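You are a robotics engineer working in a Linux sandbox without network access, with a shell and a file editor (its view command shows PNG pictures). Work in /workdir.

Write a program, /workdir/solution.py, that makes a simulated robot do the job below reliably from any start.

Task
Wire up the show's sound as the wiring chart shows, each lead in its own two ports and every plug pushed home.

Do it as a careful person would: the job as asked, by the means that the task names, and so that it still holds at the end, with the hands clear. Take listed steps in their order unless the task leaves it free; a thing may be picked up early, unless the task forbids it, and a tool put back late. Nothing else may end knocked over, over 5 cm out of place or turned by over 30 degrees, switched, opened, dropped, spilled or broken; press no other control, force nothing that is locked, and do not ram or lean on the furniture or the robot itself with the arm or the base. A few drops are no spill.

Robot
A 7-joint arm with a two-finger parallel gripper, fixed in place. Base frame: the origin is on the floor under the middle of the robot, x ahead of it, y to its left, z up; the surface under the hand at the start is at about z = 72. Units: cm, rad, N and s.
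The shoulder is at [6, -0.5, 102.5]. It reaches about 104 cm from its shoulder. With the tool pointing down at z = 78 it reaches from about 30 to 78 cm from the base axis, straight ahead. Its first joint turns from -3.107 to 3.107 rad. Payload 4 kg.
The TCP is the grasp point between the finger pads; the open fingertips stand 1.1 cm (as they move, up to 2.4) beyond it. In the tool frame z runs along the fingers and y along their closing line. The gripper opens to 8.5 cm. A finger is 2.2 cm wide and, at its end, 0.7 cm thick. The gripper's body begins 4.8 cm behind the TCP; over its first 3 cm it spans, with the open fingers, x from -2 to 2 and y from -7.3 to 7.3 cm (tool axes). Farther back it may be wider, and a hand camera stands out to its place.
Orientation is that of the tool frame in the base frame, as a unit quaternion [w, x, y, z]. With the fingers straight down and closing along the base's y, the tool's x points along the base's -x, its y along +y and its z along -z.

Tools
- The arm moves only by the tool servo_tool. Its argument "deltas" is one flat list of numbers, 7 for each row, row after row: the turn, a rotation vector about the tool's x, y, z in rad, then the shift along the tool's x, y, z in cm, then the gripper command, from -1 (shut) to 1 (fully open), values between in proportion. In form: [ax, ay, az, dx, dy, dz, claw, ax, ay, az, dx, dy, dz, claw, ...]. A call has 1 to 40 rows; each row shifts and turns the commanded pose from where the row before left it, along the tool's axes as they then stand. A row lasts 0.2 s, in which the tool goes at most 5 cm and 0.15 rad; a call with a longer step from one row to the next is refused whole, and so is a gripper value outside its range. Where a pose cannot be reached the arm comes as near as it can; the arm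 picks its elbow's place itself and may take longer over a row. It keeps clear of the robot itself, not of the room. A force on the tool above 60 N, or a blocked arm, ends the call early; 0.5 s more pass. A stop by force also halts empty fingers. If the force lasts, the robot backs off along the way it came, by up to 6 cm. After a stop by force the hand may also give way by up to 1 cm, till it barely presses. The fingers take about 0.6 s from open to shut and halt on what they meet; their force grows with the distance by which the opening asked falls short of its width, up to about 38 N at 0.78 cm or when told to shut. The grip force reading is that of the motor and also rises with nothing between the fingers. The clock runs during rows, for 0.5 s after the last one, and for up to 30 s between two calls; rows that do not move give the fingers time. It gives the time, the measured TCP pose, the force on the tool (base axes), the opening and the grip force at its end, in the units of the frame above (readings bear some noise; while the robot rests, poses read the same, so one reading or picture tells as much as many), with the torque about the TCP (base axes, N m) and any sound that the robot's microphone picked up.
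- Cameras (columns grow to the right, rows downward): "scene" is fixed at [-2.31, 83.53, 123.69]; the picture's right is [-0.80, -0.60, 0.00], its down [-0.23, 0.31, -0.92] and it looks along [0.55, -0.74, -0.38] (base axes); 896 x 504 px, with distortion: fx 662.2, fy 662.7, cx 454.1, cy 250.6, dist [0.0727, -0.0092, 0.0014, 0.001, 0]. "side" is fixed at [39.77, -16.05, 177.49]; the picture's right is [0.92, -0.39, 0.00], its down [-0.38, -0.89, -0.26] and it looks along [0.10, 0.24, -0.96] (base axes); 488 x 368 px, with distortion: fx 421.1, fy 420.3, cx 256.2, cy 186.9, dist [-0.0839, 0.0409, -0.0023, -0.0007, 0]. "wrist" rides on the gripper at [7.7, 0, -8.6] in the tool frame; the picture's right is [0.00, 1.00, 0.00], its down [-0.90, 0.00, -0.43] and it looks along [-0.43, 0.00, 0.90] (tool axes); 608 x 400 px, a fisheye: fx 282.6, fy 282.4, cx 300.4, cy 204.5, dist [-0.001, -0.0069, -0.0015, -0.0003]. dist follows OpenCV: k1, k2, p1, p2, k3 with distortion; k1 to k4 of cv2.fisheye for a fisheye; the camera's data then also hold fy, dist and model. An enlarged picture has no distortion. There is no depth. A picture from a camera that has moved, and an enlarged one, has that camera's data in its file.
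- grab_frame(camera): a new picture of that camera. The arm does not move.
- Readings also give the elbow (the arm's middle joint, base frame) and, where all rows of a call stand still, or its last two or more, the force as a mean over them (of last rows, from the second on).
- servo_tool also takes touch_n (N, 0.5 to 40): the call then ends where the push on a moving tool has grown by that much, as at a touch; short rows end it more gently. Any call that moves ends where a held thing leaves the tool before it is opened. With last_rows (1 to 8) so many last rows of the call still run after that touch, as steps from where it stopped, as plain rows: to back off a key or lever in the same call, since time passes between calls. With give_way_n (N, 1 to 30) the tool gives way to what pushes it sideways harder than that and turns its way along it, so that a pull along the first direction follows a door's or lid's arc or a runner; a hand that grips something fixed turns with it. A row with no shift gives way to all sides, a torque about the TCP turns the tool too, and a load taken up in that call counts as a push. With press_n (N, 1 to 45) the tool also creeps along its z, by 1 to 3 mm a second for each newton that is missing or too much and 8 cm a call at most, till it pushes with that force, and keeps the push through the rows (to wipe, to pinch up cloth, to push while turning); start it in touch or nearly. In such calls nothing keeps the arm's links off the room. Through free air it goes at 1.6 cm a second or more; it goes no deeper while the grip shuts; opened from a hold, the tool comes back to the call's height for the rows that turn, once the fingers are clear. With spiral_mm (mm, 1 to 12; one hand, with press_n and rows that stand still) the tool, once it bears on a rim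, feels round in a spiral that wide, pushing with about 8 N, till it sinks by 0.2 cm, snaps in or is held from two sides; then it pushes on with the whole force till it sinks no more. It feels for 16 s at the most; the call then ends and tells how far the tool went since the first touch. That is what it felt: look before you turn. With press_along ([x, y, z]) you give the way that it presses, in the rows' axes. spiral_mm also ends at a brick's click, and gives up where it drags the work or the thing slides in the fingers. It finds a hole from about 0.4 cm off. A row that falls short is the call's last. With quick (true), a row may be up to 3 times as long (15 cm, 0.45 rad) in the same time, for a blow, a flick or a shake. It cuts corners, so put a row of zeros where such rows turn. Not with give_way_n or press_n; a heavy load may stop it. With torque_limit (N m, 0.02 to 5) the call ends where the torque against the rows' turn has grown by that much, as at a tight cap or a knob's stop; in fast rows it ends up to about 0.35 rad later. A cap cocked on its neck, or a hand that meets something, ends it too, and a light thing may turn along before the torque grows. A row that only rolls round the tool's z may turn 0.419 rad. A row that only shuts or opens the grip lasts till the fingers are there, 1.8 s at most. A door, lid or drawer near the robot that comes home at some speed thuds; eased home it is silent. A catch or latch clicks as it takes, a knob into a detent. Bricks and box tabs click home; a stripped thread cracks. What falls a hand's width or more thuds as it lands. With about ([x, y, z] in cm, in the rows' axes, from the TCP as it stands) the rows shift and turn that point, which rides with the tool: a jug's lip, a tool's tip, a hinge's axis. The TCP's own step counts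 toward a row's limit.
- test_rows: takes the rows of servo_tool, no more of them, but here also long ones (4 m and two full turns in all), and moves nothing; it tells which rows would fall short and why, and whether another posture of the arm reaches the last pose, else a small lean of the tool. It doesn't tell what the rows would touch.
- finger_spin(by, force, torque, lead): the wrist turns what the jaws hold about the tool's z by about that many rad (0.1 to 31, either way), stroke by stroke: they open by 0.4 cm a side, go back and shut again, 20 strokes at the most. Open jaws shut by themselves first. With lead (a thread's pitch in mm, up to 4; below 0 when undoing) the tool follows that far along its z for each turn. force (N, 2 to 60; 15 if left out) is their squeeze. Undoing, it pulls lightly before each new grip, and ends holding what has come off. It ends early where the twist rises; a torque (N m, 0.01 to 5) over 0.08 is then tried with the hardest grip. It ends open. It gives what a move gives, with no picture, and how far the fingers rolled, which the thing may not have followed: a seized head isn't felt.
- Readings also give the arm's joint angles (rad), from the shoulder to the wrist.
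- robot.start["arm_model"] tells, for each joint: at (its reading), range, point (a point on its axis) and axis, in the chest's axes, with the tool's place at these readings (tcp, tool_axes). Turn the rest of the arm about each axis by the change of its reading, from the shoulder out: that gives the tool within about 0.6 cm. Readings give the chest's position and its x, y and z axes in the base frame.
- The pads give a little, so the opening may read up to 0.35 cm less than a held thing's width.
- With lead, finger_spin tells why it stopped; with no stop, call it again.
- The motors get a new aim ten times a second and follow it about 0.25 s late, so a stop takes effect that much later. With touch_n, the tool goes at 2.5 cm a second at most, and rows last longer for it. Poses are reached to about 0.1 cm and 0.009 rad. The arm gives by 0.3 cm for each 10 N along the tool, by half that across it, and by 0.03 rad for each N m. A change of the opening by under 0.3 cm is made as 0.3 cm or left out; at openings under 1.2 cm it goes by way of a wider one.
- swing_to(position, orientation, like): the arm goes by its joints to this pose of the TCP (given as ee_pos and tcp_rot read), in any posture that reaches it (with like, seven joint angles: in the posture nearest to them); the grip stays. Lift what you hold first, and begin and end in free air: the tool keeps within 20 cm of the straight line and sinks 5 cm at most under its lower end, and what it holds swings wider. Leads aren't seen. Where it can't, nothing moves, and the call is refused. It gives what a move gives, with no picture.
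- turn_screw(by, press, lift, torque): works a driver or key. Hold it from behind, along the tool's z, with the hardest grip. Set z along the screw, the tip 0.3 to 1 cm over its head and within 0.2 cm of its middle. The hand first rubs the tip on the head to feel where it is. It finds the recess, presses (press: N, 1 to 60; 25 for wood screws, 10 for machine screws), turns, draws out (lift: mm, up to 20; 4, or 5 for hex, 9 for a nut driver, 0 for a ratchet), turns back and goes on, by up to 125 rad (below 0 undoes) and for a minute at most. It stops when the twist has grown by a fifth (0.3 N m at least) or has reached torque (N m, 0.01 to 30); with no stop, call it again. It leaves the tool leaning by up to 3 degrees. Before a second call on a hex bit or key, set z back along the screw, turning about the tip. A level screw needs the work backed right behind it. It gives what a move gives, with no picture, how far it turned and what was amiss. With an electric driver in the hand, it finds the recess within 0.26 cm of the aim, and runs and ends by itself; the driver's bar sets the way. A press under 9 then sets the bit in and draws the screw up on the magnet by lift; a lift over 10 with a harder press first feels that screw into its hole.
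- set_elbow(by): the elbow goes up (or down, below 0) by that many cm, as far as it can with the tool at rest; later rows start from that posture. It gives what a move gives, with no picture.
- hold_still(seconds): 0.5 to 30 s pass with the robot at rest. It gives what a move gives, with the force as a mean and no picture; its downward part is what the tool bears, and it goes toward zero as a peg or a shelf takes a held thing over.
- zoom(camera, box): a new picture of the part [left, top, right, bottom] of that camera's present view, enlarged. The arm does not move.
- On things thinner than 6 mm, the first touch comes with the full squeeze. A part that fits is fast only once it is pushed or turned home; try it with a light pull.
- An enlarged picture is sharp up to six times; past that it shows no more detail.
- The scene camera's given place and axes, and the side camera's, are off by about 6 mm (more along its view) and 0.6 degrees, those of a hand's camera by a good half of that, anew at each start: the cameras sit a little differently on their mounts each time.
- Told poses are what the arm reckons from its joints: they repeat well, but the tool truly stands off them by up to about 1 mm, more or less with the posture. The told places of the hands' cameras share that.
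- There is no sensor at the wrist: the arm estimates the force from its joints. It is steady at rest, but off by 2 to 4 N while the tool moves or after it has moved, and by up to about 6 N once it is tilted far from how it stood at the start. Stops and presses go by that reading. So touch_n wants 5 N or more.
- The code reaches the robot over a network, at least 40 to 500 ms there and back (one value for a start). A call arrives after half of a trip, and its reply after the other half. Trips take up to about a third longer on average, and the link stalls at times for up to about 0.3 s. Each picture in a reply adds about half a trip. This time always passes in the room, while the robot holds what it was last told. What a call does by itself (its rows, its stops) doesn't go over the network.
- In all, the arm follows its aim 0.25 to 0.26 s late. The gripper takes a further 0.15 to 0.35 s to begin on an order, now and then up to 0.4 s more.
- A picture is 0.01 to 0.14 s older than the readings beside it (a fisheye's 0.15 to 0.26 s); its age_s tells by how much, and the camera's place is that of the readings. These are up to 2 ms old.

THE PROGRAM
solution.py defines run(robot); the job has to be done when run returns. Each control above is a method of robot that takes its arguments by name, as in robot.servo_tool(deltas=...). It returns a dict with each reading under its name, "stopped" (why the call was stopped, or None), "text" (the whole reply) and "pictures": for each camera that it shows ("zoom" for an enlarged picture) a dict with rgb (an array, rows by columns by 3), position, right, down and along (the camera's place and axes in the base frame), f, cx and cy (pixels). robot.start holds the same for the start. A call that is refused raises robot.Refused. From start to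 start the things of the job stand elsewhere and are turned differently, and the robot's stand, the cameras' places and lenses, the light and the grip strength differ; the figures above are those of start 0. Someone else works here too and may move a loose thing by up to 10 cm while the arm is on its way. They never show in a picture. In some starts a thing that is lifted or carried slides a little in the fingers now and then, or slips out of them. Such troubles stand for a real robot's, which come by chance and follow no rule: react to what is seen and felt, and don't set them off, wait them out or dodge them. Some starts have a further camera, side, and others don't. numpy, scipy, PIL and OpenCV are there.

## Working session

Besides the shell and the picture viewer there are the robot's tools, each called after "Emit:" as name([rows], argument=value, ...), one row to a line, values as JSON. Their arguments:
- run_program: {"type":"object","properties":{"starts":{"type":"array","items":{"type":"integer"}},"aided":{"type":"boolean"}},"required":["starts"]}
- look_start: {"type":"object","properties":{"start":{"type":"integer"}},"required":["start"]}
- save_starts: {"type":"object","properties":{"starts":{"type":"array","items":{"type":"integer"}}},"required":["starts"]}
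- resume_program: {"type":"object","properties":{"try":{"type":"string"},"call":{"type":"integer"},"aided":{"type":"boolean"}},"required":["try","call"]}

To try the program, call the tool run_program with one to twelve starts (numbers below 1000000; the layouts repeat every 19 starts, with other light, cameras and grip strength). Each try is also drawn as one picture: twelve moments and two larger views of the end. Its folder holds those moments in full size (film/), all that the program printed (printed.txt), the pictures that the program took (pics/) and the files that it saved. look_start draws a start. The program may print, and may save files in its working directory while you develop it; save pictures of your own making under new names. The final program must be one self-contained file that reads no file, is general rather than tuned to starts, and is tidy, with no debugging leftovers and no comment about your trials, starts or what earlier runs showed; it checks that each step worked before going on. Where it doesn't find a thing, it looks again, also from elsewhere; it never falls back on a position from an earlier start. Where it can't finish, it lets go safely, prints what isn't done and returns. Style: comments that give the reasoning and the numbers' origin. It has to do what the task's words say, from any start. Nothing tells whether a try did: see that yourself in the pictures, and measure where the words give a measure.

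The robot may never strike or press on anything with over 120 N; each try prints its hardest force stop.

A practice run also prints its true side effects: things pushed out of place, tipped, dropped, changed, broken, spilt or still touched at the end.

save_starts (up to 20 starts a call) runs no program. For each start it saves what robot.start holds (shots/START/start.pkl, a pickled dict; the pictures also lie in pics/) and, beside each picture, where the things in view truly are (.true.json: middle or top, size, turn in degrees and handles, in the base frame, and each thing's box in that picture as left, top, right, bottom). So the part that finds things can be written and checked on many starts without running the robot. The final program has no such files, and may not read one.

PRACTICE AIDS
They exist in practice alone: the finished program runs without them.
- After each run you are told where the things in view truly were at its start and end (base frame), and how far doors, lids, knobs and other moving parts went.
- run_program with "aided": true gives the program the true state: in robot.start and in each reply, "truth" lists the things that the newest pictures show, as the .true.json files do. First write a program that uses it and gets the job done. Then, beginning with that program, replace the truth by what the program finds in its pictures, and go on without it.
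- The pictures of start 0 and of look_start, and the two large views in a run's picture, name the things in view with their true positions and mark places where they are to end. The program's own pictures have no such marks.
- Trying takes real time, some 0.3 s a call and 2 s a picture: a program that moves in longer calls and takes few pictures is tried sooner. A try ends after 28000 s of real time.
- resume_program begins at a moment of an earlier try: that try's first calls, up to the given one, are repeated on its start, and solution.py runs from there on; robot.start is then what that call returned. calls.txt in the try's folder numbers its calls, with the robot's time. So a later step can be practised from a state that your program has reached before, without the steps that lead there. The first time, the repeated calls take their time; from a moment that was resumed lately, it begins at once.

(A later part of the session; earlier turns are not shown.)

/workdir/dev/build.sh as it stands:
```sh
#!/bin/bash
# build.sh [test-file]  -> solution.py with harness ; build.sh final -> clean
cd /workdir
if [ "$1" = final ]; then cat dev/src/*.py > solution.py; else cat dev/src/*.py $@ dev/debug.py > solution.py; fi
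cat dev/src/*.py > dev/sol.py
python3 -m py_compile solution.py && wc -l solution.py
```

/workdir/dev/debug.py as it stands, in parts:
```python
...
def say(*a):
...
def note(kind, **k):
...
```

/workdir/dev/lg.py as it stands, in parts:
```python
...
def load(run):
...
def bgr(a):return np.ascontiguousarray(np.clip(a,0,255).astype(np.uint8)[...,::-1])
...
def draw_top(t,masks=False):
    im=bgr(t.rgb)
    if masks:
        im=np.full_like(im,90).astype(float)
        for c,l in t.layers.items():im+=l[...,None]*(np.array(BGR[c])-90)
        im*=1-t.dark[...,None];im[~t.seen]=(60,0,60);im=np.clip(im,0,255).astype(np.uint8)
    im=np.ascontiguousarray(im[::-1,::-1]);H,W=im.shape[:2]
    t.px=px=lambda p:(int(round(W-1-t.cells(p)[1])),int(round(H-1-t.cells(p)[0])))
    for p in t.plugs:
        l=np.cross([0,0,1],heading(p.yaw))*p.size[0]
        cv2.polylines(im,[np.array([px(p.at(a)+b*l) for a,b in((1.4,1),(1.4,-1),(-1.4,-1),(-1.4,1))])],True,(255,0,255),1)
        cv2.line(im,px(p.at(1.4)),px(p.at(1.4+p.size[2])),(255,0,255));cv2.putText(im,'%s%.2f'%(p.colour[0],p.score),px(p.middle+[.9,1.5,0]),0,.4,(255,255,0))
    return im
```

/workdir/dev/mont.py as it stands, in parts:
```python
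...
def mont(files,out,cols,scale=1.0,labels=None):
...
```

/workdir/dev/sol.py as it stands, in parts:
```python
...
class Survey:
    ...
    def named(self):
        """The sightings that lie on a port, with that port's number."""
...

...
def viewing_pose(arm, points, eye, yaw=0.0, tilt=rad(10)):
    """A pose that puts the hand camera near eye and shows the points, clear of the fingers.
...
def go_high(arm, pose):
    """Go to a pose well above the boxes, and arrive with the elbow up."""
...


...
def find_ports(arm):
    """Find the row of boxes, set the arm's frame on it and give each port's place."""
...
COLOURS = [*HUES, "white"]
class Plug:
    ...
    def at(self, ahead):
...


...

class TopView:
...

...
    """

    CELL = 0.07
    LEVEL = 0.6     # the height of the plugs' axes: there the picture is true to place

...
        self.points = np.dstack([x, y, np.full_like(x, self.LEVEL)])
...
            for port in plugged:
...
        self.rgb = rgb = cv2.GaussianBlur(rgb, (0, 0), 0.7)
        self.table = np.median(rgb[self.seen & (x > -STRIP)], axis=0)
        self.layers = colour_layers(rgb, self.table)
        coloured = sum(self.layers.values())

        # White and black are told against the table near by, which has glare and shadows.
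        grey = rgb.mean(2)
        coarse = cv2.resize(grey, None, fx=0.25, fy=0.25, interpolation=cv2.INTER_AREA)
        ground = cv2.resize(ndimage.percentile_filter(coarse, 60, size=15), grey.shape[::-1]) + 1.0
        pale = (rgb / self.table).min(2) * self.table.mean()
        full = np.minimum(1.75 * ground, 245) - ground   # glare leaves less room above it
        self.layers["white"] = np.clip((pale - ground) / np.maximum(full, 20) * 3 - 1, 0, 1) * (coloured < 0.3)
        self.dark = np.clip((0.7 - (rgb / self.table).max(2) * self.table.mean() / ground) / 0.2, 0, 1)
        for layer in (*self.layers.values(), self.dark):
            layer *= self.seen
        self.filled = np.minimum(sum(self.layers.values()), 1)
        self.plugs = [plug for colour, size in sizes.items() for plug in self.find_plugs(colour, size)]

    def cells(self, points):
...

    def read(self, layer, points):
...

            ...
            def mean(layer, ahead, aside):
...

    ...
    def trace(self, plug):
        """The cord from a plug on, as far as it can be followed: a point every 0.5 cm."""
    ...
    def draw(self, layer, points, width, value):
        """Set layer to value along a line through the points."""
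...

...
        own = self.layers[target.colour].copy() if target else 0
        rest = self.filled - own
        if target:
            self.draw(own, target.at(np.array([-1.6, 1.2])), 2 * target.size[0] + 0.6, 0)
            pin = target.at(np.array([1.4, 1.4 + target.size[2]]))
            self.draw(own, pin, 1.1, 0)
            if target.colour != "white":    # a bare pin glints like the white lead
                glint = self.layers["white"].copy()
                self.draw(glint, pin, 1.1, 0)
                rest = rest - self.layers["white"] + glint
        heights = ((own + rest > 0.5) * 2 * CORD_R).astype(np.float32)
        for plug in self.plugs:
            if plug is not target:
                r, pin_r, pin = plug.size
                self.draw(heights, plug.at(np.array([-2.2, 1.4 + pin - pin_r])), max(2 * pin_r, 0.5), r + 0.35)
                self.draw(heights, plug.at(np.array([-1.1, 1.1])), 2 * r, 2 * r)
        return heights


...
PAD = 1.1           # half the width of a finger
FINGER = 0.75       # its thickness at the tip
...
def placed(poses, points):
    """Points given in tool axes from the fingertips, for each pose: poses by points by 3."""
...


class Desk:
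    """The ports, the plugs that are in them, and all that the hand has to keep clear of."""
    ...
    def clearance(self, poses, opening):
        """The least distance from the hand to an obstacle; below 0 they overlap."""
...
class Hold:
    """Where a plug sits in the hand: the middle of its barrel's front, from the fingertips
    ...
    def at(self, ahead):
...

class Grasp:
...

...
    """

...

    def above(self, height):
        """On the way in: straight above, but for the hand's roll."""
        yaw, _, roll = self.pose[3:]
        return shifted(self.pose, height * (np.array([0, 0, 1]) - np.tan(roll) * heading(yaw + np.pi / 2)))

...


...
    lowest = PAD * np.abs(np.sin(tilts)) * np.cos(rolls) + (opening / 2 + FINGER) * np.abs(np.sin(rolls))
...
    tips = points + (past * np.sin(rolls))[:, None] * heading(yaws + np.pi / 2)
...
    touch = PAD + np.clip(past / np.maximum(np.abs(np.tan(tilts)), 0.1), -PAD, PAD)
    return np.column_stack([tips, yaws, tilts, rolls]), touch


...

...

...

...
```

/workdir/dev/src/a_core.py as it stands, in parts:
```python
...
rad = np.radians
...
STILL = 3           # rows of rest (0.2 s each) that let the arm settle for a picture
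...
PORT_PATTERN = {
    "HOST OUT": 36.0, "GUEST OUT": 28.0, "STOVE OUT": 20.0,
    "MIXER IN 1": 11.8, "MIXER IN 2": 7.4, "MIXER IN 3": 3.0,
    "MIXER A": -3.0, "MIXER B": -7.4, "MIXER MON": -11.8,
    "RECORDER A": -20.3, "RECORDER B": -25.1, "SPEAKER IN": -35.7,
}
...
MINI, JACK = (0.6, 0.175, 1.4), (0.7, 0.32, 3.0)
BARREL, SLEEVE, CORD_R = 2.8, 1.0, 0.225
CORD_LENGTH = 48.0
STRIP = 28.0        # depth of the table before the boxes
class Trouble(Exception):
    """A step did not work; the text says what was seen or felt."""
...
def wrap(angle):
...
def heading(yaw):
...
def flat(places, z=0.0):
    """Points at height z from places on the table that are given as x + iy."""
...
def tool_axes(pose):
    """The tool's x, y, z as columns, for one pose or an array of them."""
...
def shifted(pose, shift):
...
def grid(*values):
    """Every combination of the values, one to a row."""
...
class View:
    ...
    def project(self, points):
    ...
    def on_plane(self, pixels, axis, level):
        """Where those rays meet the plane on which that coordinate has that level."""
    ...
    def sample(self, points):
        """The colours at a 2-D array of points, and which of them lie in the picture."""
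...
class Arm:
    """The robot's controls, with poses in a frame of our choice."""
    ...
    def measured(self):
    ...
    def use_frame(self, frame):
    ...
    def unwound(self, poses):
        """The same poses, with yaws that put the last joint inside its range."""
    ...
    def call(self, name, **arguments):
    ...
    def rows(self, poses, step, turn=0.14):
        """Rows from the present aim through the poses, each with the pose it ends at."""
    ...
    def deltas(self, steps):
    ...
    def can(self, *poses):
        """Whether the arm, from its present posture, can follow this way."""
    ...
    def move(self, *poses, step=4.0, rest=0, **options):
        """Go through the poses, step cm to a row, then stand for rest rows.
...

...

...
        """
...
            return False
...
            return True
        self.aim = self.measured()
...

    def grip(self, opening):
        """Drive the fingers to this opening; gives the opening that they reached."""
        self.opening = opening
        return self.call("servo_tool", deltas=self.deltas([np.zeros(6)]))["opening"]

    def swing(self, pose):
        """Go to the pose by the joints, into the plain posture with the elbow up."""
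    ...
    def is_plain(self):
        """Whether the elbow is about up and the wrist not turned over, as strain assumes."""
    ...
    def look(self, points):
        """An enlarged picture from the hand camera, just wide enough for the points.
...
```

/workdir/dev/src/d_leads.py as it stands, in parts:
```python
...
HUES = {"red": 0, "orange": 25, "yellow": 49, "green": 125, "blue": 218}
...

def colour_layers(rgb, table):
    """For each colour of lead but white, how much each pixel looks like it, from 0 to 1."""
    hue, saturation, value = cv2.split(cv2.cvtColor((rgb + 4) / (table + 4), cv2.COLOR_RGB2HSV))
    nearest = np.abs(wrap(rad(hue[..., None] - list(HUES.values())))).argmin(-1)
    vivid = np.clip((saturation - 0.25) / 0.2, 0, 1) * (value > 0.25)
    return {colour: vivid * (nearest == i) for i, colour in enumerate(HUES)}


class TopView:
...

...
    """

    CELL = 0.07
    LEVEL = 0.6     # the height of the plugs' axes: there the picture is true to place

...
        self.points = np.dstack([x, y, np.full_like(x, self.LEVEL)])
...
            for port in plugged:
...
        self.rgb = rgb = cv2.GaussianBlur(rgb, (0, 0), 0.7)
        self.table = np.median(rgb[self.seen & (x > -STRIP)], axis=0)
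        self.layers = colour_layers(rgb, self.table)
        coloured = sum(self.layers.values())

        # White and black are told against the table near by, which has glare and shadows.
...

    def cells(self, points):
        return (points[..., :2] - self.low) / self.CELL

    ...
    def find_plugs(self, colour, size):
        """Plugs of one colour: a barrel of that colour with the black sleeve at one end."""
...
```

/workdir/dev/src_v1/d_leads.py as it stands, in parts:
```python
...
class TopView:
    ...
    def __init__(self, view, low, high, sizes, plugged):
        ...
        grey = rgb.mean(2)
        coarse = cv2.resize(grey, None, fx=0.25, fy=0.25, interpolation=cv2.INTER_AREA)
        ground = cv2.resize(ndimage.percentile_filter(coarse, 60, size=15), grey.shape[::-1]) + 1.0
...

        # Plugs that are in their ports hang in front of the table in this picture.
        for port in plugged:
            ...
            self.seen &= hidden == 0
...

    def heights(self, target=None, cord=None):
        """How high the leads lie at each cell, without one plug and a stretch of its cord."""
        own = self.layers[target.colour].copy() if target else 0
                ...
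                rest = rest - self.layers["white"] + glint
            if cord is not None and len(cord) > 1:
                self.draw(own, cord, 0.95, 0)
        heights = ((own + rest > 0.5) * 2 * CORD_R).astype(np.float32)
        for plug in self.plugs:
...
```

View /workdir/dev/m1.png

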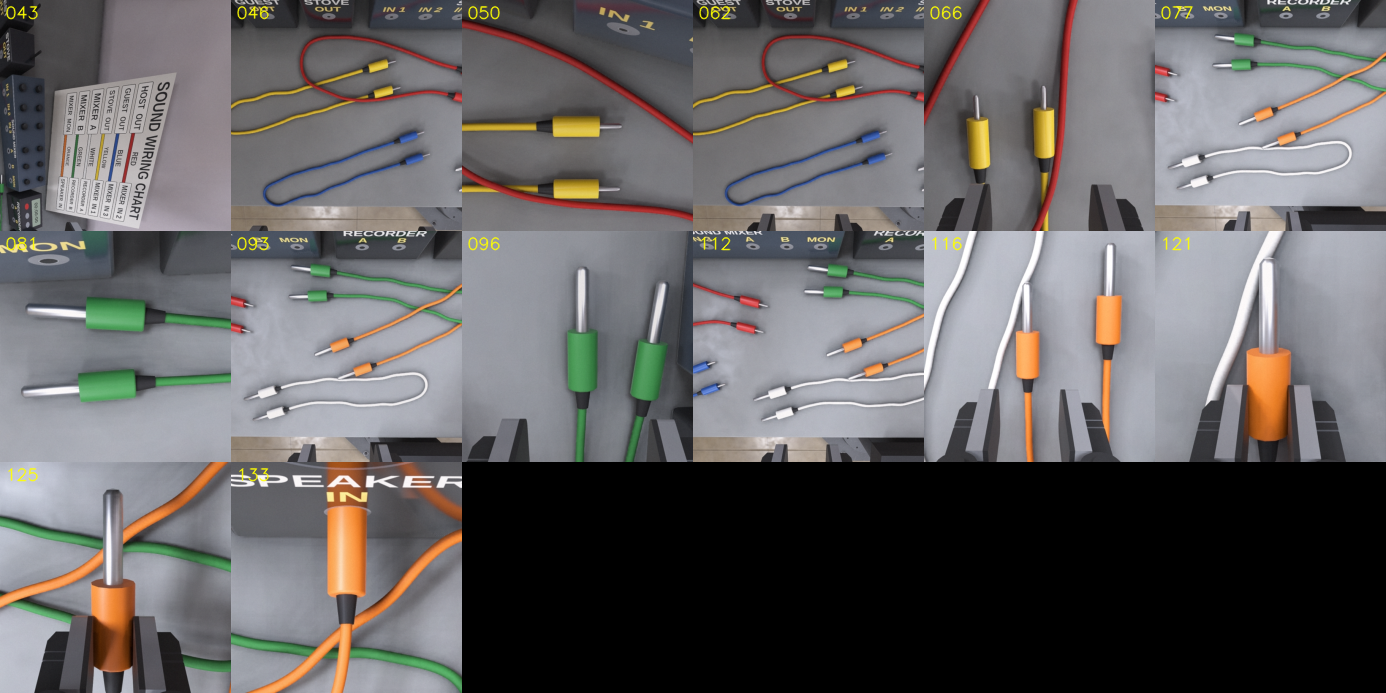

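```bash
cd /workdir; cp -r dev/src dev/src_v1; python3 - <<'E'
p='dev/src/a_core.py';s=open(p).read()
s=s.replace('''    def grip(self, opening):''','''    def arrive(self, *poses, step=4.0):
        """Move, and come to rest exactly at the last pose, which has to be in free air.

        Rows count from the robot's own aim, and that shifts when the hand bears on
        something.  A miss beyond the task's 0.1 cm and 0.009 rad is such a shift.
        """
        if not self.move(*poses, step=step, rest=STILL):
            return False
        miss = np.abs(self.measured() - self.aim)
        if miss[:3].max() < 0.12 and miss[3:].max() < 0.011:
            return True
        self.aim = self.measured()
        return self.move(poses[-1], rest=STILL)

    def grip(self, opening):''')
open(p,'w').write(s)

p='dev/src/d_leads.py';s=open(p).read()
a=s.index('class TopView');b=s.index('        self.table = ')
s=s[:a]+'''class TopView:
    """The table as seen from straight above, and what lies on it.

    It is pieced together from tiles: a view, and the two corners of the part that it shows.
    """

    CELL = 0.07
    LEVEL = 0.6     # the height of the plugs' axes: there the picture is true to place

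    def __init__(self, tiles, sizes, plugged):
        corners = np.array([corner for _, *pair in tiles for corner in pair])
        self.low, high = corners.min(0), corners.max(0)
        x, y = np.meshgrid(*[np.arange(a, b, self.CELL) for a, b in zip(self.low, high)], indexing="ij")
        self.points = np.dstack([x, y, np.full_like(x, self.LEVEL)])
        rgb, slant = np.zeros(self.points.shape, np.float32), np.full(x.shape, np.inf)
        for view, (_, right), (_, left) in tiles:
            colours, seen = view.sample(self.points)
            # Plugs that are in their ports hang in front of the table in the picture.
            hidden = np.zeros(x.shape, np.uint8)
            for port in plugged:
                outline = view.project(port + grid((0, -BARREL - SLEEVE), (-0.9, 0.9), (-0.7, 0.7)))
                outline = self.cells(view.on_plane(outline, 2, self.LEVEL))[:, ::-1]
                cv2.fillConvexPoly(hidden, cv2.convexHull(outline.astype(np.int32)), 1)
            offset = np.abs(y - (left + right) / 2) + 100 * (~seen | (hidden > 0) | (y < right) | (y > left))
            rgb[offset < slant] = colours[offset < slant]
            slant = np.minimum(slant, offset)
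        self.seen = slant < 100
        self.rgb = rgb = cv2.GaussianBlur(rgb, (0, 0), 0.7)
'''+s[b:]
a=s.index('        # Plugs that are in their ports hang in front of the table in this picture.');b=s.index('        for layer in (*self.layers')
s=s[:a].rstrip('\n')+'\n'+s[b:]
s=s.replace('''    def heights(self, target=None, cord=None):
        """How high the leads lie at each cell, without one plug and a stretch of its cord."""''','''    def heights(self, target=None):
        """How high the leads lie at each cell, without the target plug."""''')
s=s.replace('''            if cord is not None and len(cord) > 1:
                self.draw(own, cord, 0.95, 0)
''','')
open(p,'w').write(s)

p='dev/src/e_plan.py';s=open(p).read()
a=s.index('class Grasp');s=s[:a]+'''class Grasp:
    """A pose for the fingers to come down in, and their opening on the way.

    kind is "barrel", "rake" or "cord"; behind is how far behind the barrel's middle it is.
    """

    def __init__(self, kind, plug, pose, opening, cost, behind):
        self.kind, self.plug, self.pose = kind, plug, pose
        self.opening, self.cost, self.behind = opening, cost, behind

    def above(self, height):
        """On the way in: straight above, but for the hand's roll."""
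        yaw, _, roll = self.pose[3:]
        return shifted(self.pose, height * (np.array([0, 0, 1]) - np.tan(roll) * heading(yaw + np.pi / 2)))

    def hold(self):
        return Hold((self.plug.at(BARREL / 2) - self.pose[:3]) @ tool_axes(self.pose), self.pose[4])


def across(points, yaws, tilts, rolls, floor, opening):
    """Poses that straddle a round thing, at points on its axis, with the lowest corner of
    the fingers at the height floor; and how long a line the pads then touch on it."""
    lowest = PAD * np.abs(np.sin(tilts)) * np.cos(rolls) + (opening / 2 + FINGER) * np.abs(np.sin(rolls))
    past = (points[:, 2] - floor - lowest) / np.cos(rolls)
    tips = points + (past * np.sin(rolls))[:, None] * heading(yaws + np.pi / 2)
    tips[:, 2] = floor + lowest
    touch = PAD + np.clip(past / np.maximum(np.abs(np.tan(tilts)), 0.1), -PAD, PAD)
    return np.column_stack([tips, yaws, tilts, rolls]), touch


class Planner:
    """Chooses grasps.  Costs are in arbitrary units: 0 is ideal, 2 is doubtful."""

    def __init__(self, arm, desk):
        self.arm, self.desk = arm, desk
        self.failed = []        # grasps that did not work

    def crushing(self, top, heights, poses, opening, width):
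        """A cost for leads under the fingers, on their way down and in to that width.

        It is the mean depth to which the fingers would press into them, 1.5 for 0.1 mm.
        """
        sweep = np.linspace(width / 2, opening / 2 + FINGER + 0.1, 9)
        along = np.linspace(-PAD - 0.1, PAD + 0.1, 9)
        knuckle = opening / 2 + np.array([1.05, 1.35])
        points = placed(poses, np.concatenate([grid(along, np.r_[-sweep, sweep], [0]),
                                               grid(along[2:-2], np.r_[-knuckle, knuckle], [-0.5])]))
        return 150 * np.maximum(top.read(heights, points) - np.maximum(points[..., 2], 0.05), 0).mean(1)

    def cheapest(self, kind, plug, poses, opening, cost, behind, margin=0.2):
        """A dozen or more of the cheapest poses that the arm reaches and that clear the boxes."""
        poses = self.arm.unwound(poses)
        strain = self.arm.strain(poses)
        cost = cost + 2 * strain ** 2
        for grasp in self.failed:
            if grasp.kind == kind:
                cost = cost + np.maximum(1.5 - np.linalg.norm(poses[:, :2] - grasp.pose[:2], axis=1) / 2, 0)
        order = np.array([i for i in np.argsort(cost) if strain[i] < 1 and cost[i] < 15], int)
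        grasps = []
        for part in np.array_split(order, len(order) // 300 + 1):
            if len(grasps) >= 12 or not len(part):
                break
            clear = self.desk.clearance(poses[part], opening)
            grasps += [Grasp(kind, plug, poses[i], opening, cost[i] + max(0, margin + 0.5 - c), behind[i])
                       for i, c in zip(part, clear) if c > margin]
        return grasps

    def port_roll(self, hold, port):
        """The roll about the plug's axis that is easiest on the arm at this port, or None."""
        rolls = rad(np.arange(-45, 46, 5))
        poses = np.array([[hold.pose(port - (back, 0, 0), roll) for back in (0, 4.5)] for roll in rolls])
        strain = self.arm.strain(poses.reshape(-1, 6)).reshape(-1, 2).max(1)
        clear = self.desk.clearance(poses[:, 0], 2.2)
        cost = 3 * strain ** 2 + np.abs(rolls) + 100 * ((strain > 1) | (clear < 0.15))
        return rolls[cost.argmin()] if cost.min() < 100 else None

    def for_plugging(self, top, plug, port):
        """The best grasp across the barrel from which the plug can go into the port, or None.

        The camera is on the pin's side, where it sees the pin.  The fingers point some 14
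        degrees ahead, which lifts the camera over the boxes and keeps the links off their
        fronts, and take the barrel's rear two thirds.
        """
        heights, r = top.heights(plug), plug.size[0]
        behind, turn, tilt, roll = grid((0.45, 0.7, 0.25), rad([0, -7, 7]), rad([10, 14, 18]),
                                        rad(np.arange(-12, 13, 3))).T
        grasps = []
        for gap in (0.5, 0.3):
            opening = 2 * (r + gap)
            poses, touch = across(plug.at(-behind), plug.yaw + turn, tilt, roll, 0.03, opening)
            cost = (self.crushing(top, heights, poses, opening, 2 * r) + 3 * np.abs(turn) + 3 * np.abs(roll)
                    + 3 * np.abs(tilt - rad(14)) + np.abs(behind - 0.45) + 2 * (0.5 - gap) + 20 * (touch < 1.15))
            grasps += self.cheapest("barrel", plug, poses, opening, cost, behind)
        grasps.sort(key=lambda grasp: grasp.cost)
        return next((grasp for grasp in grasps[:40] if self.port_roll(grasp.hold(), port) is not None), None)

    def rakes(self, top, plug):
        """Ways to hook a plug that lies along the foot of a box, too near for a grasp.

        The hand leans away from the box, one finger on the table and the other behind the
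        barrel.  Beyond 28 degrees that finger would pass over the barrel.
        """
        r = plug.size[0]
        if plug.middle[0] < -5 or abs(np.cos(plug.yaw)) > 0.75:
            return []
        side, lean, tilt, turn, behind, out = grid((-1, 1), rad(np.arange(10, 29, 3)), rad([0, 5]), rad([0, -10, 10]),
                                                   (0, 0.6, -0.6), (0, 0.12, 0.24)).T
        yaws = plug.yaw + (1 - side) * np.pi / 2 + turn
        opening = 2 * r + 0.25
        poses, _ = across(plug.at(-behind), yaws, tilt, -lean * np.sign(np.sin(yaws)), -0.05, opening)
        poses[:, 0] -= out
        cost = (0.5 * self.crushing(top, top.heights(plug), poses, opening, opening) + 2 * lean + 2 * tilt
                + 3 * np.abs(turn) + 0.5 * np.abs(behind) + 3 * out)
        return self.cheapest("rake", plug, poses, opening, cost, behind, margin=0.0)

    def cord_pinches(self, top, plug):
        """Ways to pinch a plug's cord on the table; the nearer the plug, the better it follows."""
        cord = top.trace(plug)
        if len(cord) < 6:
            return []
        i, side, tilt, roll = grid(range(2, len(cord) - 2), (-1, 1), rad([0, 7, -7]), rad([0, -5, 5])).T
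        i = i.astype(int)
        yaws = np.angle((cord[i - 2] - cord[i + 2]) @ [1, 1j, 0] * side)
        poses, _ = across(cord[i], yaws, tilt, roll, -0.05, 1.5)
        behind = BARREL / 2 + SLEEVE + 0.5 * i
        own = top.read(top.layers[plug.colour], cord[i[:, None] + np.arange(-2, 3)]).mean(1)
        cost = (0.8 + self.crushing(top, top.heights(), poses, 1.5, 1.0) + 6 * (1 - own) + 0.1 * behind
                + 3 * np.abs(tilt) + 6 * np.abs(roll))
        return self.cheapest("cord", plug, poses, 1.5, cost, behind)

    def for_shifting(self, top, plug):
        """The best grasp by which to get a plug into the open, or None."""
        grasps = self.rakes(top, plug) + self.cord_pinches(top, plug)
        return min(grasps, key=lambda grasp: grasp.cost, default=None)

    def open_place(self, top, grasp, ahead, anchor):
        """Where the hand should put a lead down so that its plug lies free: a pose.

        The plug is taken to end ahead cm from the fingers (x + iy, as the hand stands in
        the grasp).  anchor is the port that holds the lead's other end, or None.
        """
        moves = grid(np.arange(-15, 16, 1.5), np.arange(-15, 16, 1.5), rad(np.arange(-100, 101, 20)))
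        poses = grasp.pose * [1, 1, 1, 1, 0, 0] + moves @ np.eye(6)[[0, 1, 3]]
        poses[:, 2] = 1.0
        pointing = ahead / abs(ahead) * np.exp(1j * moves[:, 2])
        middles = poses[:, :2] @ [1, 1j] + abs(ahead) * pointing
        heights = top.heights(grasp.plug)
        top.draw(heights, top.trace(grasp.plug)[:int(2 * grasp.behind) + 4], 0.9, 0)
        room = cv2.distanceTransform(((heights == 0) & top.seen).astype(np.uint8), cv2.DIST_L2, 3) * top.CELL
        # A later grasp needs 2.3 cm beside the barrel, and a little more for a miss.
        cost = 0.06 * np.linalg.norm(moves[:, :2], axis=1) + 0.5 * np.abs(moves[:, 2])
        for along, wanted in ((-1.4, 3.2), (0.5, 3.2), (3.0, 1.5)):
            cost += np.maximum(wanted - top.read(room, flat(middles + along * pointing)), 0)
        later = np.column_stack([flat(middles), np.angle(pointing), np.outer(np.ones(len(moves)), (rad(14), 0))])
        cost += 2 * self.arm.strain(later) ** 2 + 2 * self.arm.strain(poses) ** 2
        cost += np.maximum(middles.real + 8, 0) + np.maximum(6 - STRIP - middles.real, 0)
        cost += 5 * np.maximum(3 - STRIP - poses[:, 0], 0)
        cost += 50 * (np.abs(self.arm.unwound(poses)[:, 3] - poses[:, 3]) > 1)
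        if anchor is not None:
            cost += np.maximum(np.linalg.norm(poses[:, :3] - anchor, axis=1) + grasp.behind + 8 - CORD_LENGTH, 0)
        best = np.argsort(cost)[:200]
        return poses[best[np.argmin(cost[best] + 50 * (self.desk.clearance(poses[best], 2.0) < 1))]]
'''
open(p,'w').write(s)
E
cat > dev/src/f_work.py <<'E'


# --------------------------------------------------------------------------- the work

class Job:
    """Takes the plugs to their ports, one by one."""

    def __init__(self, arm, desk, wiring):
        self.arm, self.desk, self.wiring = arm, desk, wiring
        self.planner = Planner(arm, desk)
        self.sizes = {colour: MINI if desk.ports[ends[0]][1] > 0 else JACK for colour, ends in wiring.items()}
        self.tries = dict.fromkeys(wiring, 0)

    def open_ports(self, colour):
        return [name for name in self.wiring[colour] if name not in self.desk.plugged]

    # Getting about.

    def is_clear(self, way, margin):
        poses = np.array([pose for _, pose in self.arm.rows(way, 1.5)])
        here = self.desk.clearance(self.arm.aim, self.arm.opening)
        there = self.desk.clearance(way[-1], self.arm.opening)
        return self.desk.clearance(poses, self.arm.opening).min() > min(margin, here - 0.1, there - 0.1)

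    def travel(self, goal):
        """Take the empty hand to a pose, straight or else by way of a height above the boxes."""
        arm = self.arm

        def raised(pose):
            return np.r_[min(pose[0], -4), pose[1], max(pose[2], 18), pose[3:]]

        ways = [[goal], [raised(goal), goal], [raised(arm.aim), goal], [raised(arm.aim), raised(goal), goal]]
        for way in ways:
            if self.is_clear(way, 1.5) and arm.can(*way):
                break
        else:
            self.tidy_posture(goal)
            way = ways[1]
            if not arm.can(*way):
                raise Trouble("a pose is out of reach")
        if not arm.arrive(*way):
            raise Trouble("the arm was stopped on its way")

    def tidy_posture(self, near):
        """Go by the joints into the plain posture, high up and far from the boxes."""
        arm = self.arm
        arm.move(np.r_[min(arm.aim[0], -6), arm.aim[1], max(arm.aim[2], 26), arm.aim[3:]])
        arm.swing(np.r_[-15, np.clip(near[1], -28, 28), 28, near[3], 0, 0])

    # Looking at the table.

    def tile(self, low, high, height, yaw=0.0):
        """A view of a part of the table from above it, with that part's corners."""
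        low, high = np.maximum(low, (-STRIP - 1, -99)), np.minimum(high, (0, 99))
        corners = grid((low[0], high[0] + 0.3), (low[1], high[1]), [0])
        x, y = (low + high) / 2
        pose = viewing_pose(self.arm, corners, (min(x, -6), y, height), yaw)
        self.travel(pose)
        if height > 30 and not self.arm.is_plain():
            go_high(self.arm, pose)
        return self.arm.look(corners), low, high

    def top_view(self, tiles):
        sizes = {colour: size for colour, size in self.sizes.items() if self.open_ports(colour)}
        note('top', tiles=[(len(_SPY.log), t[0].picture, t[1], t[2]) for t in tiles], plugged=dict(self.desk.plugged))
        return TopView(tiles, sizes, [self.desk.ports[name] for name in self.desk.plugged])

    def scan(self):
        """The whole table before the boxes, in three overlapping tiles."""
        stations = np.array([27.0, -2.0, -31.0])[::1 if self.arm.aim[1] > 0 else -1]
        return self.top_view([self.tile((-STRIP - 1, y - 17), (0, y + 17), 38) for y in stations])

    def look_again(self, grasp):
        """A close view of a plug and its grasp; gives that view and the plug as now seen."""
        plug = grasp.plug
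        places = np.array([plug.middle[:2], grasp.pose[:2]])
        top = self.top_view([self.tile(places.min(0) - 5.5, places.max(0) + 5.5, 27, grasp.pose[3])])
        for seen in top.plugs:
            if seen.colour == plug.colour and np.linalg.norm(seen.middle - plug.middle) < 0.8:
                return top, seen
        raise Trouble(f"the {plug.colour} plug is not where it was seen")

    # Handling.

    def come_down(self, grasp):
        """Lower the open fingers to both sides of a thing."""
        arm = self.arm
        arm.opening = grasp.opening
        self.travel(grasp.above(7))
        if not (arm.arrive(grasp.above(1.6), step=2.5) and arm.move(grasp.pose, step=0.6, rest=2)):
            raise Trouble("the arm was stopped over the table")
        # The arm is soft: on a cord, 0.45 cm thick, it stays high and feels next to nothing.
        if arm.measured()[2] > grasp.pose[2] + 0.3:
            raise Trouble("a finger came down on something")

    def take(self, grasp, width):
        """Shut the fingers on a thing of that width."""
        self.come_down(grasp)
        reading = self.arm.grip(0.0)
        # The pads give, so the reading may be up to 0.35 short.
        if not max(width - 0.35, 0.08) < reading < width + 0.15:
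            raise Trouble(f"the fingers shut to {reading:.2f} cm, not {width:.2f}")

    def let_go(self, opening):
        """Open the fingers and draw them straight back."""
        arm = self.arm
        if arm.opening < opening:
            arm.grip(opening)
        arm.aim = arm.measured()
        away = shifted(arm.aim, (-0.5 * (arm.aim[0] > -3 and arm.aim[2] > 2), 0, 0))
        arm.move(away, shifted(away, -7 * tool_axes(away)[:, 2]), step=2)

    def shift(self, top, grasp):
        """Get a plug out into the open, by raking it off the boxes or by its cord."""
        arm = self.arm
        near, plug = self.look_again(grasp)
        rough, grasp = grasp, self.planner.for_shifting(near, plug)
        if grasp is None:
            self.planner.failed.append(rough)
            raise Trouble("no hold on the lead was found")
        self.planner.failed.append(grasp)       # if it is needed again, it didn't work
        say('SHIFT', grasp.kind, plug.colour, plug.middle[:2], np.degrees(wrap(plug.yaw)), grasp.pose[:3], np.degrees(wrap(grasp.pose[3:])), 'behind', grasp.behind, 'cost', grasp.cost)
        if grasp.kind == "rake":
            self.come_down(grasp)
            arm.move(shifted(grasp.pose, (-7.5 - plug.middle[0], 0, 0)), step=0.8)
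            self.let_go(grasp.opening + 0.6)
            return
        held = [self.desk.ports[name] for name in self.wiring[plug.colour] if name in self.desk.plugged]
        ahead = grasp.behind * np.exp(1j * grasp.pose[3])
        cord = near.trace(plug)
        i = np.linalg.norm(cord[:, :2] - grasp.pose[:2], axis=1).argmin()
        if ((cord[i - 2] - cord[i + 2]) @ [1, 1j, 0] / ahead).real < 0:
            ahead = -ahead
        grasp.plug = rough.plug
        goal = self.planner.open_place(top, grasp, ahead, held[0] if held else None)
        pointing = heading(np.angle(ahead) + goal[3] - grasp.pose[3])
        say('GOAL', goal[:3], np.degrees(wrap(goal[3])), 'plug to', goal[:3] + grasp.behind * pointing)
        # Lifted, the plug hangs free; coming down backwards lays it out before the fingers.
        height = min(grasp.behind + 2, 12)
        over = shifted(goal, 0.5 * height * pointing + (0, 0, height))
        over[0] = min(over[0], -7)
        self.take(grasp, 2 * CORD_R)
        way = [grasp.above(height), over, goal]
        if not (self.is_clear(way, 0.5) and arm.can(*way)):
            raise Trouble("no way to an open place was found")
        arm.move(*way, step=2)
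        self.let_go(1.6)

    def look_in_hand(self, hold, size):
        ends = hold.at(np.array([-BARREL - SLEEVE, size[2] + 0.8]))
        return self.arm.look(placed(self.arm.measured(), (ends[:, None] + [(0, -1.5, 0), (0, 1.5, 0)]).reshape(-1, 3)))

    def carry(self, grasp, goal):
        """Lift the plug, turn it well away from the boxes and bring it before its port."""
        arm = self.arm
        lifted = grasp.above(6)
        for x, z in ((-10, 6.5), (-8, 8), (-13, 6.5), (-7, 12), (-10, 16)):
            out = np.r_[min(lifted[0], x), lifted[1], z, lifted[3:]]
            turned = np.r_[x, goal[1], z, goal[3:]]
            for way in ([lifted, turned, goal], [lifted, out, turned, goal]):
                if self.is_clear(way[:-1], 1.0) and arm.can(*way):
                    if not arm.arrive(*way, step=2.5):
                        raise Trouble("the arm was stopped while it carried a plug")
                    return
        raise Trouble("no way to the port was found")

    def press(self, force, **options):
        """Push straight at the boxes with that force; True if the plug was heard to snap."""
        arm = self.arm
        reply = arm.call("servo_tool", deltas=arm.deltas([np.zeros(6)] * (3 if options else 15)), press_n=force,
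                         press_along=tool_axes(arm.aim)[0].tolist(), **options)
        arm.aim = arm.measured()
        return "snap" in reply["text"]

    def plug_in(self, grasp, name):
        arm, port = self.arm, self.desk.ports[name]
        top, plug = self.look_again(grasp)
        rough, grasp = grasp, self.planner.for_plugging(top, plug, port)
        if grasp is None or grasp.cost > rough.cost + 2:
            self.planner.failed.append(rough)
            raise Trouble("seen from close by, the plug can't be taken")
        say('GRASP', plug.colour, name, plug.middle[:2], grasp.pose[:3], np.degrees(wrap(grasp.pose[3:])), grasp.opening, 'cost', grasp.cost)
        self.planner.failed.append(grasp)
        self.take(grasp, 2 * plug.size[0])
        grasp.pose = arm.measured()
        hold = grasp.hold()
        note('hand', hold=hold, plug=plug, pose=arm.measured()); self.look_in_hand(hold, plug.size)
        roll = self.planner.port_roll(hold, port)
        if roll is None:
            raise Trouble("the port is out of reach with this hold")
        pin = plug.size[2]
        self.carry(grasp, arm.unwound(hold.pose(port - (pin + 1.5, 0, 0), roll)))
        note('hand', hold=hold, plug=plug, pose=arm.measured()); self.look_in_hand(hold, plug.size)
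        arm.move(arm.unwound(hold.pose(port - (pin + 0.3, 0, 0), roll)), step=1.2)
        snapped = self.press(12 if TWO_STAGE else 30, spiral_mm=3)
        front = placed(arm.measured(), hold.front[None])[0] - port
        if not snapped and front[0] > -0.9:
            snapped = self.press(32)
        say('FRONT', front, placed(arm.measured(), hold.front[None])[0] - port, snapped)
        note('pushed', hold=hold, plug=plug, pose=arm.measured(), name=name); self.look_in_hand(hold, plug.size)
        if front[0] < -0.9:
            arm.move(shifted(arm.aim, (-3, 0, 0)), np.r_[-12, arm.aim[1], 1.2, arm.aim[3:5], 0], step=2)
            raise Trouble("the pin did not find the hole")
        self.desk.plugged[name] = plug.colour
        self.planner.failed.remove(grasp)
        self.let_go(2.4)
        patch = port + grid((-5, 0), (-3, 3), (-1, 1))
        self.travel(viewing_pose(arm, patch, port + (-6, 0, 24))); note('seat', name=name, snapped=snapped); arm.look(patch)

    # Choosing.

    def step(self):
        """Look at the table and do the next thing that brings a plug to its port."""
        top = self.scan()
        loose = {}
        for colour in self.wiring:
            plugs = sorted((plug for plug in top.plugs if plug.colour == colour), key=lambda plug: -plug.score)
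            if plugs:
                loose[colour] = plugs[:len(self.open_ports(colour))]
        say('SCAN', ' '.join('%s(%.1f %.1f %d %.2f)' % (p.colour[0], *p.middle[:2], np.degrees(wrap(p.yaw)), p.score) for p in top.plugs))

        def urgency(colour):
            # Plugged leads hang over the table, so those nearest the boxes go first.  A lead
            # that is begun is finished, unless it keeps giving trouble.
            return self.tries[colour] // 6, len(self.open_ports(colour)), -max(p.middle[0] for p in loose[colour])

        for colour in sorted(loose, key=urgency):
            self.tries[colour] += 1
            plugs, direct = loose[colour], []
            for plug in plugs:
                # The first plug goes to the port that keeps its cord off the second.
                y = plugs[-1 if plug is plugs[0] else 0].middle[1]
                name = max(self.open_ports(colour), key=lambda name: abs(self.desk.ports[name][1] - y))
                grasp = self.planner.for_plugging(top, plug, self.desk.ports[name])
                if grasp:
                    direct.append((grasp, name))
            grasp, name = min(direct, key=lambda option: option[0].cost, default=(None, None))
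            if grasp is None or grasp.cost > 2:
                shifts = [self.planner.for_shifting(top, plug) for plug in plugs]
                shift = min(filter(None, shifts), key=lambda shift: shift.cost, default=None)
                say('costs', colour, grasp and grasp.cost, shift and (shift.kind, round(shift.cost, 2)))
                if shift and (grasp is None or shift.cost < grasp.cost):
                    return self.shift(top, shift)
            if grasp:
                return self.plug_in(grasp, name)
        raise Trouble("no loose plug can be taken")

    def run(self):
        for _ in range(24):
            if len(self.desk.plugged) == 2 * len(self.wiring):
                break
            try:
                self.step()
            except Trouble as trouble:
                say('TROUBLE', trouble)
                if self.arm.aim[2] < 8:
                    self.let_go(max(2.2, self.arm.opening))
        self.scan()
        print(len(self.desk.plugged), sum(self.tries.values()))
E
cat > dev/t3.py <<'E'

import os
WIRING = {"red": ("HOST OUT", "MIXER IN 2"), "blue": ("GUEST OUT", "MIXER IN 3"), "yellow": ("STOVE OUT", "MIXER IN 1"),
          "white": ("MIXER A", "RECORDER A"), "green": ("MIXER B", "RECORDER B"), "orange": ("MIXER MON", "SPEAKER IN")}
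def run(robot):
    global TWO_STAGE
    n = int(os.getcwd().split('start')[-1].split('/')[0]) if 'start' in os.getcwd() else 0
    TWO_STAGE = n % 2
    arm = Arm(robot)
    ports = find_ports(arm); s = arm.survey
    say('frame', arm.frame.origin, np.degrees(arm.frame.yaw), 'mount', np.degrees(arm.mount[:3]), arm.mount[3:])
    say('counts', np.bincount([n for _, _, n in s.named()], minlength=12), 'miss', np.percentile(s.miss, [50, 90, 100]))
    note('ports', ports=ports)
    patch = grid([12], (-24, 24), [0]).tolist() + grid([28], (-26, 26), [32]).tolist()
    go_high(arm, viewing_pose(arm, patch, (-20, 0, 44), rad(-110), 0)); note('chart'); arm.look(patch)
    Job(arm, Desk(ports), WIRING).run()
E
dev/build.sh dev/t3.py
cat > dev/off1.py <<'E'
from lg import *
import sol,glob
class R:
    Refused=Exception
    def __init__(s,L):s.start=L['start']
def arm_of(L):
    a=Arm(R(L));a.use_frame(L['F']);a.mount=L['mount'];return a
def ports_of(L):
    for k,n,d in L['notes']:
        if k=='ports':return d['ports']
    return {k:np.array([0,v,4.]) for k,v in PORT_PATTERN.items()}
SIZES={c:MINI if c in('red','blue','yellow') else JACK for c in COLOURS}
if __name__=='__main__':
  for i in range(12):
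    L=load('runs/012_start%d'%i);arm=arm_of(L);desk=Desk(ports_of(L));P=Planner(arm,desk)
    zs=[n+1 for n,l in enumerate(L['log']) if l[0]=='zoom'][-3:]
    vs=[view(L,n) for n in zs]
    t0=time.time()
    top=TopView([(v,np.array([-29,v.position[1]-17]),np.array([0,v.position[1]+17])) for v in vs],SIZES,[]);t1=time.time()
    out=[]
    for p in top.plugs:
        g=P.for_plugging(top,p,desk.ports['MIXER IN 2'])
        if g is None or g.cost>2:
            s=P.for_shifting(top,p)
            out.append('%s(%.1f,%.0f) d%s %s'%(p.colour[0],p.middle[0],np.degrees(wrap(p.yaw)),g and round(g.cost,1),s and '%s c%.1f b%.1f r%.0f'%(s.kind,s.cost,s.behind,np.degrees(s.pose[5]))))
    print(i,len(top.plugs),'%.1f %.1f'%(t1-t0,time.time()-t1),' | '.join(out))
E
cd dev; cd ..; python3 dev/off1.py
```

```text
1317 solution.py
0 12 1.1 0.9 y(-2.2,-73) dNone rake c1.1 b0.0 r-28 | g(-1.5,85) dNone rake c2.3 b0.0 r-28
1 12 0.6 0.9 r(-15.9,-118) dNone cord c2.3 b8.4 r0 | r(-14.0,-130) d11.2 cord c2.3 b5.4 r-5 | y(-2.9,-68) dNone rake c0.9 b0.0 r-25 | g(-1.7,80) dNone rake c1.9 b0.6 r-28
2 12 1.0 0.9 y(-3.5,-112) dNone rake c0.8 b0.0 r-22 | g(-2.2,115) dNone rake c1.3 b0.0 r-28
3 12 0.7 0.9 y(-2.2,-109) dNone rake c1.2 b0.0 r-28 | y(-5.6,-108) d2.6 None | g(-1.8,84) dNone rake c1.5 b0.0 r-28 | b(-23.0,-122) d2.4 cord c1.2 b3.9 r0 | b(-19.5,-116) d2.5 cord c4.6 b37.9 r0 | w(-24.0,84) d5.2 cord c4.5 b5.4 r-5
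4 12 0.6 0.6 g(-1.6,87) dNone rake c1.8 b0.0 r-28
5 12 0.7 0.9 y(-2.6,-77) dNone rake c0.9 b0.0 r-25 | g(-2.6,105) dNone rake c1.0 b0.0 r28
6 12 0.8 0.8 y(-8.1,-79) d2.3 cord c1.3 b4.4 r0 | g(-2.9,89) dNone rake c0.8 b0.0 r-22 | b(-24.0,-101) d2.2 cord c1.2 b3.9 r0
7 12 0.7 0.7 y(-3.7,-76) d2.5 rake c0.7 b0.0 r-19 | g(-1.6,107) dNone rake c2.2 b-0.6 r28
8 12 0.8 1.4 r(-9.7,-106) d2.2 cord c1.5 b6.9 r0 | r(-14.8,-104) d2.3 cord c1.4 b5.9 r0 | y(-2.2,-59) dNone rake c1.2 b0.0 r-28 | g(-3.6,80) dNone rake c0.7 b0.0 r-19
9 12 1.0 1.0 y(-3.2,-115) dNone rake c0.8 b0.0 r-22 | g(-1.1,82) dNone cord c5.4 b35.9 r5
10 12 0.7 0.7 r(-12.7,-73) d3.0 cord c1.5 b6.9 r0 | y(-2.5,-72) dNone rake c1.0 b0.0 r-28 | g(-3.5,94) dNone rake c0.7 b0.0 r19
11 12 0.5 0.6 o(-14.2,71) d10.5 cord c1.1 b3.4 r0 | o(-12.5,79) dNone cord c1.1 b3.4 r0 | y(-2.8,-105) dNone rake c0.9 b0.0 r-25 | g(-2.3,109) dNone rake c1.1 b0.0 r28
```

```bash
cd /workdir; cat > dev/off2.py <<'E'
from off1 import *
ims=[]
for i,c in((8,'red'),(3,'blue'),(6,'yellow'),(10,'red'),(3,'white')):
    L=load('runs/012_start%d'%i);arm=arm_of(L);desk=Desk(ports_of(L));P=Planner(arm,desk)
    zs=[n+1 for n,l in enumerate(L['log']) if l[0]=='zoom'][-3:]
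    vs=[view(L,n) for n in zs]
    top=TopView([(v,np.array([-29,v.position[1]-17]),np.array([0,v.position[1]+17])) for v in vs],SIZES,[])
    p=min([p for p in top.plugs if p.colour==c],key=lambda p:p.middle[0])
    h=top.heights(p);a,b=top.cells(p.middle).astype(int);sl=np.s_[max(a-60,0):a+60,b-70:b+70]
    ims+=[bgr(top.rgb[sl][::-1,::-1]),bgr(np.dstack([h[sl]*200+40*top.filled[sl]]*3)[::-1,::-1])]
mont(ims[::2]+ims[1::2],'dev/m1.png',5,2)
E
python3 dev/off2.py
```

```text
(no output)
```

View /workdir/dev/m1.png

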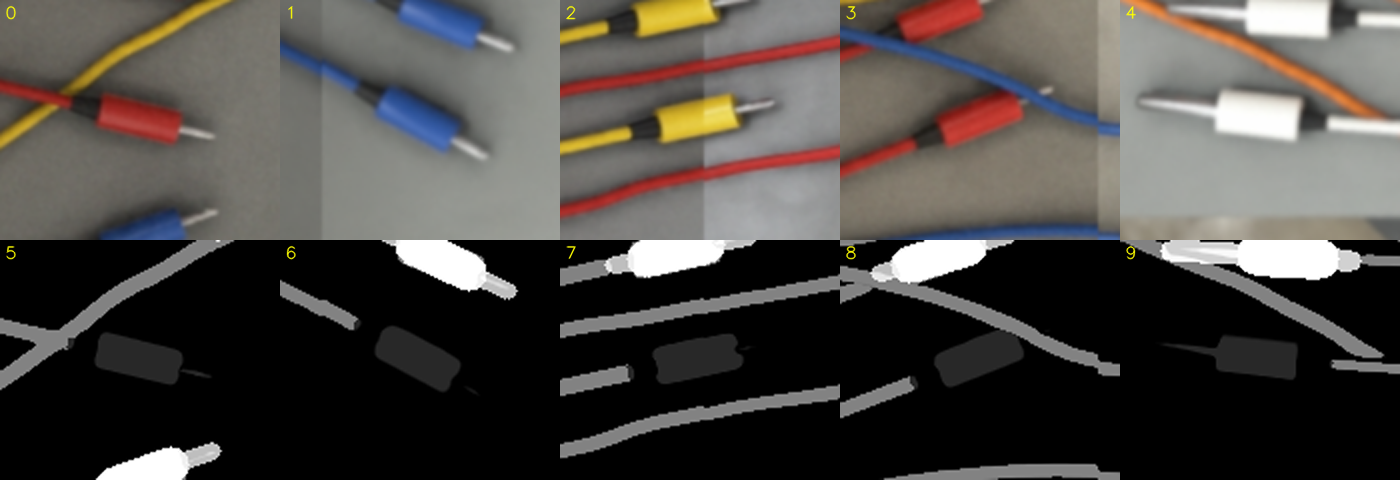

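```bash
cd /workdir; python3 - <<'E'
p='dev/src/d_leads.py';s=open(p).read()
a=s.index('def colour_layers');b=s.index('    def cells(self')
s=s[:a]+'''def colour_layers(rgb, table):
    """For each colour of lead but white, how much each pixel looks like it, from 0 to 1."""
    hue, saturation, value = cv2.split(cv2.cvtColor((rgb + 4) / (table + 4), cv2.COLOR_RGB2HSV))
    nearest = np.abs(wrap(rad(hue[..., None] - list(HUES.values())))).argmin(-1)
    vivid = np.clip((saturation - 0.25) / 0.2, 0, 1) * (value > 0.25)
    return {colour: vivid * (nearest == i) for i, colour in enumerate(HUES)}


def table_layers(rgb, seen):
    """The same for a picture of the table, with layers for white and black."""
    table = np.median(rgb[seen], axis=0)
    layers = colour_layers(rgb, table)
    # White and black are told against the table near by, which has glare and shadows.
    grey = rgb.mean(2)
    coarse = cv2.resize(grey, None, fx=0.25, fy=0.25, interpolation=cv2.INTER_AREA)
    ground = cv2.resize(ndimage.percentile_filter(coarse, 60, size=15), grey.shape[::-1]) + 1.0
    neutral = rgb / table * table.mean()
    room = np.maximum(np.minimum(1.75 * ground, 245) - ground, 20)      # glare leaves less
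    layers["white"] = np.clip((neutral.min(2) - ground) / room * 3 - 1, 0, 1) * (sum(layers.values()) < 0.3)
    layers["black"] = np.clip((0.7 - neutral.max(2) / ground) / 0.2, 0, 1)
    return layers


class TopView:
    """The table as seen from straight above, and what lies on it.

    It is pieced together from tiles: a view, and the two corners of the part that it shows.
    """

    CELL = 0.07
    LEVEL = 0.6     # the height of the plugs' axes: there the picture is true to place

    def __init__(self, tiles, sizes, plugged):
        corners = np.array([corner for _, *pair in tiles for corner in pair])
        self.low, high = corners.min(0), corners.max(0)
        x, y = np.meshgrid(*[np.arange(a, b, self.CELL) for a, b in zip(self.low, high)], indexing="ij")
        self.points = np.dstack([x, y, np.full_like(x, self.LEVEL)])
        self.layers = {colour: np.zeros(x.shape, np.float32) for colour in (*COLOURS, "black")}
        slant = np.full(x.shape, np.inf)
        for view, (_, right), (_, left) in tiles:
            part = np.s_[:, slice(*np.searchsorted(y[0], (right, left)))]
            rgb, seen = view.sample(self.points[part])
            # Plugs that are in their ports hang in front of the table in the picture.
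            hidden = np.zeros(x.shape, np.uint8)
            for port in plugged:
                outline = view.project(port + grid((0, -BARREL - SLEEVE), (-0.9, 0.9), (-0.7, 0.7)))
                outline = self.cells(view.on_plane(outline, 2, self.LEVEL))[:, ::-1]
                cv2.fillConvexPoly(hidden, cv2.convexHull(outline.astype(np.int32)), 1)
            offset = np.where(seen & (hidden[part] == 0), np.abs(y[part] - (left + right) / 2), np.inf)
            better = offset < slant[part]
            slant[part][better] = offset[better]
            for colour, layer in table_layers(cv2.GaussianBlur(rgb, (0, 0), 0.7), seen).items():
                self.layers[colour][part][better] = layer[better]
        self.seen = np.isfinite(slant)
        self.dark = self.layers.pop("black")
        self.filled = np.minimum(sum(self.layers.values()), 1)
        self.plugs = [plug for colour, size in sizes.items() for plug in self.find_plugs(colour, size)]

'''+s[b:]
open(p,'w').write(s)
p='dev/src/e_plan.py';s=open(p).read()
s=s.replace("        cost = cost + 2 * strain ** 2\n","        cost = cost + strain ** 2\n")
open(p,'w').write(s)
p='dev/lg.py';s=open(p).read()
s=s.replace("    im=bgr(t.rgb)\n    if masks:\n        im=np.full_like(im,90).astype(float)","    im=bgr(t.rgb) if hasattr(t,'rgb') else np.zeros(t.points.shape)\n    if masks:\n        im=np.full_like(im,90).astype(float)")
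open(p,'w').write(s)
E
dev/build.sh dev/t3.py; python3 dev/off1.py | cut -c1-150
```

```text
1322 solution.py
0 12 0.6 0.9 y(-2.2,-73) dNone rake c1.1 b0.0 r-28 | g(-1.5,85) dNone rake c2.3 b0.0 r-28
1 12 0.6 0.8 r(-15.9,-122) dNone cord c2.1 b8.4 r0 | r(-14.0,-134) d3.9 cord c2.2 b5.4 r-5 | y(-2.9,-68) dNone rake c0.9 b0.0 r-25 | g(-1.7,80) dNone 
2 12 0.6 0.7 y(-3.5,-111) dNone rake c0.8 b0.0 r-22 | g(-2.2,116) dNone rake c1.3 b0.0 r-28
3 12 0.6 0.7 y(-1.9,-110) dNone rake c1.4 b0.0 r-28 | g(-1.8,84) dNone rake c1.5 b0.0 r-28 | w(-24.0,84) d4.8 cord c3.9 b5.4 r-5
4 12 0.6 0.7 g(-1.6,85) dNone rake c1.9 b0.0 r-28
5 12 0.5 0.9 y(-2.6,-77) dNone rake c0.9 b0.0 r25 | g(-2.6,105) dNone rake c1.0 b0.0 r28
6 12 0.6 0.6 g(-2.9,89) dNone rake c0.8 b0.0 r-22
7 12 0.6 0.8 y(-3.7,-75) d2.4 rake c0.7 b0.0 r-19 | g(-1.6,108) dNone rake c2.2 b-0.6 r28
8 12 0.5 0.7 y(-2.2,-59) dNone rake c1.3 b0.0 r-28 | g(-3.6,80) dNone rake c0.7 b0.0 r-19
9 12 0.5 0.9 y(-3.3,-116) dNone rake c0.8 b0.0 r-22 | g(-1.1,87) dNone cord c5.7 b35.9 r-5
10 12 0.6 0.7 r(-12.7,-74) d2.8 cord c1.5 b6.9 r0 | y(-2.5,-73) dNone rake c1.0 b0.0 r-28 | g(-3.5,94) dNone rake c0.7 b0.0 r19
11 12 0.6 0.8 o(-14.2,72) d10.4 cord c1.1 b3.4 r0 | o(-12.5,80) dNone cord c1.2 b3.9 r0 | y(-2.8,-105) dNone rake c0.9 b0.0 r-25 | g(-2.3,109) dNone r
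```

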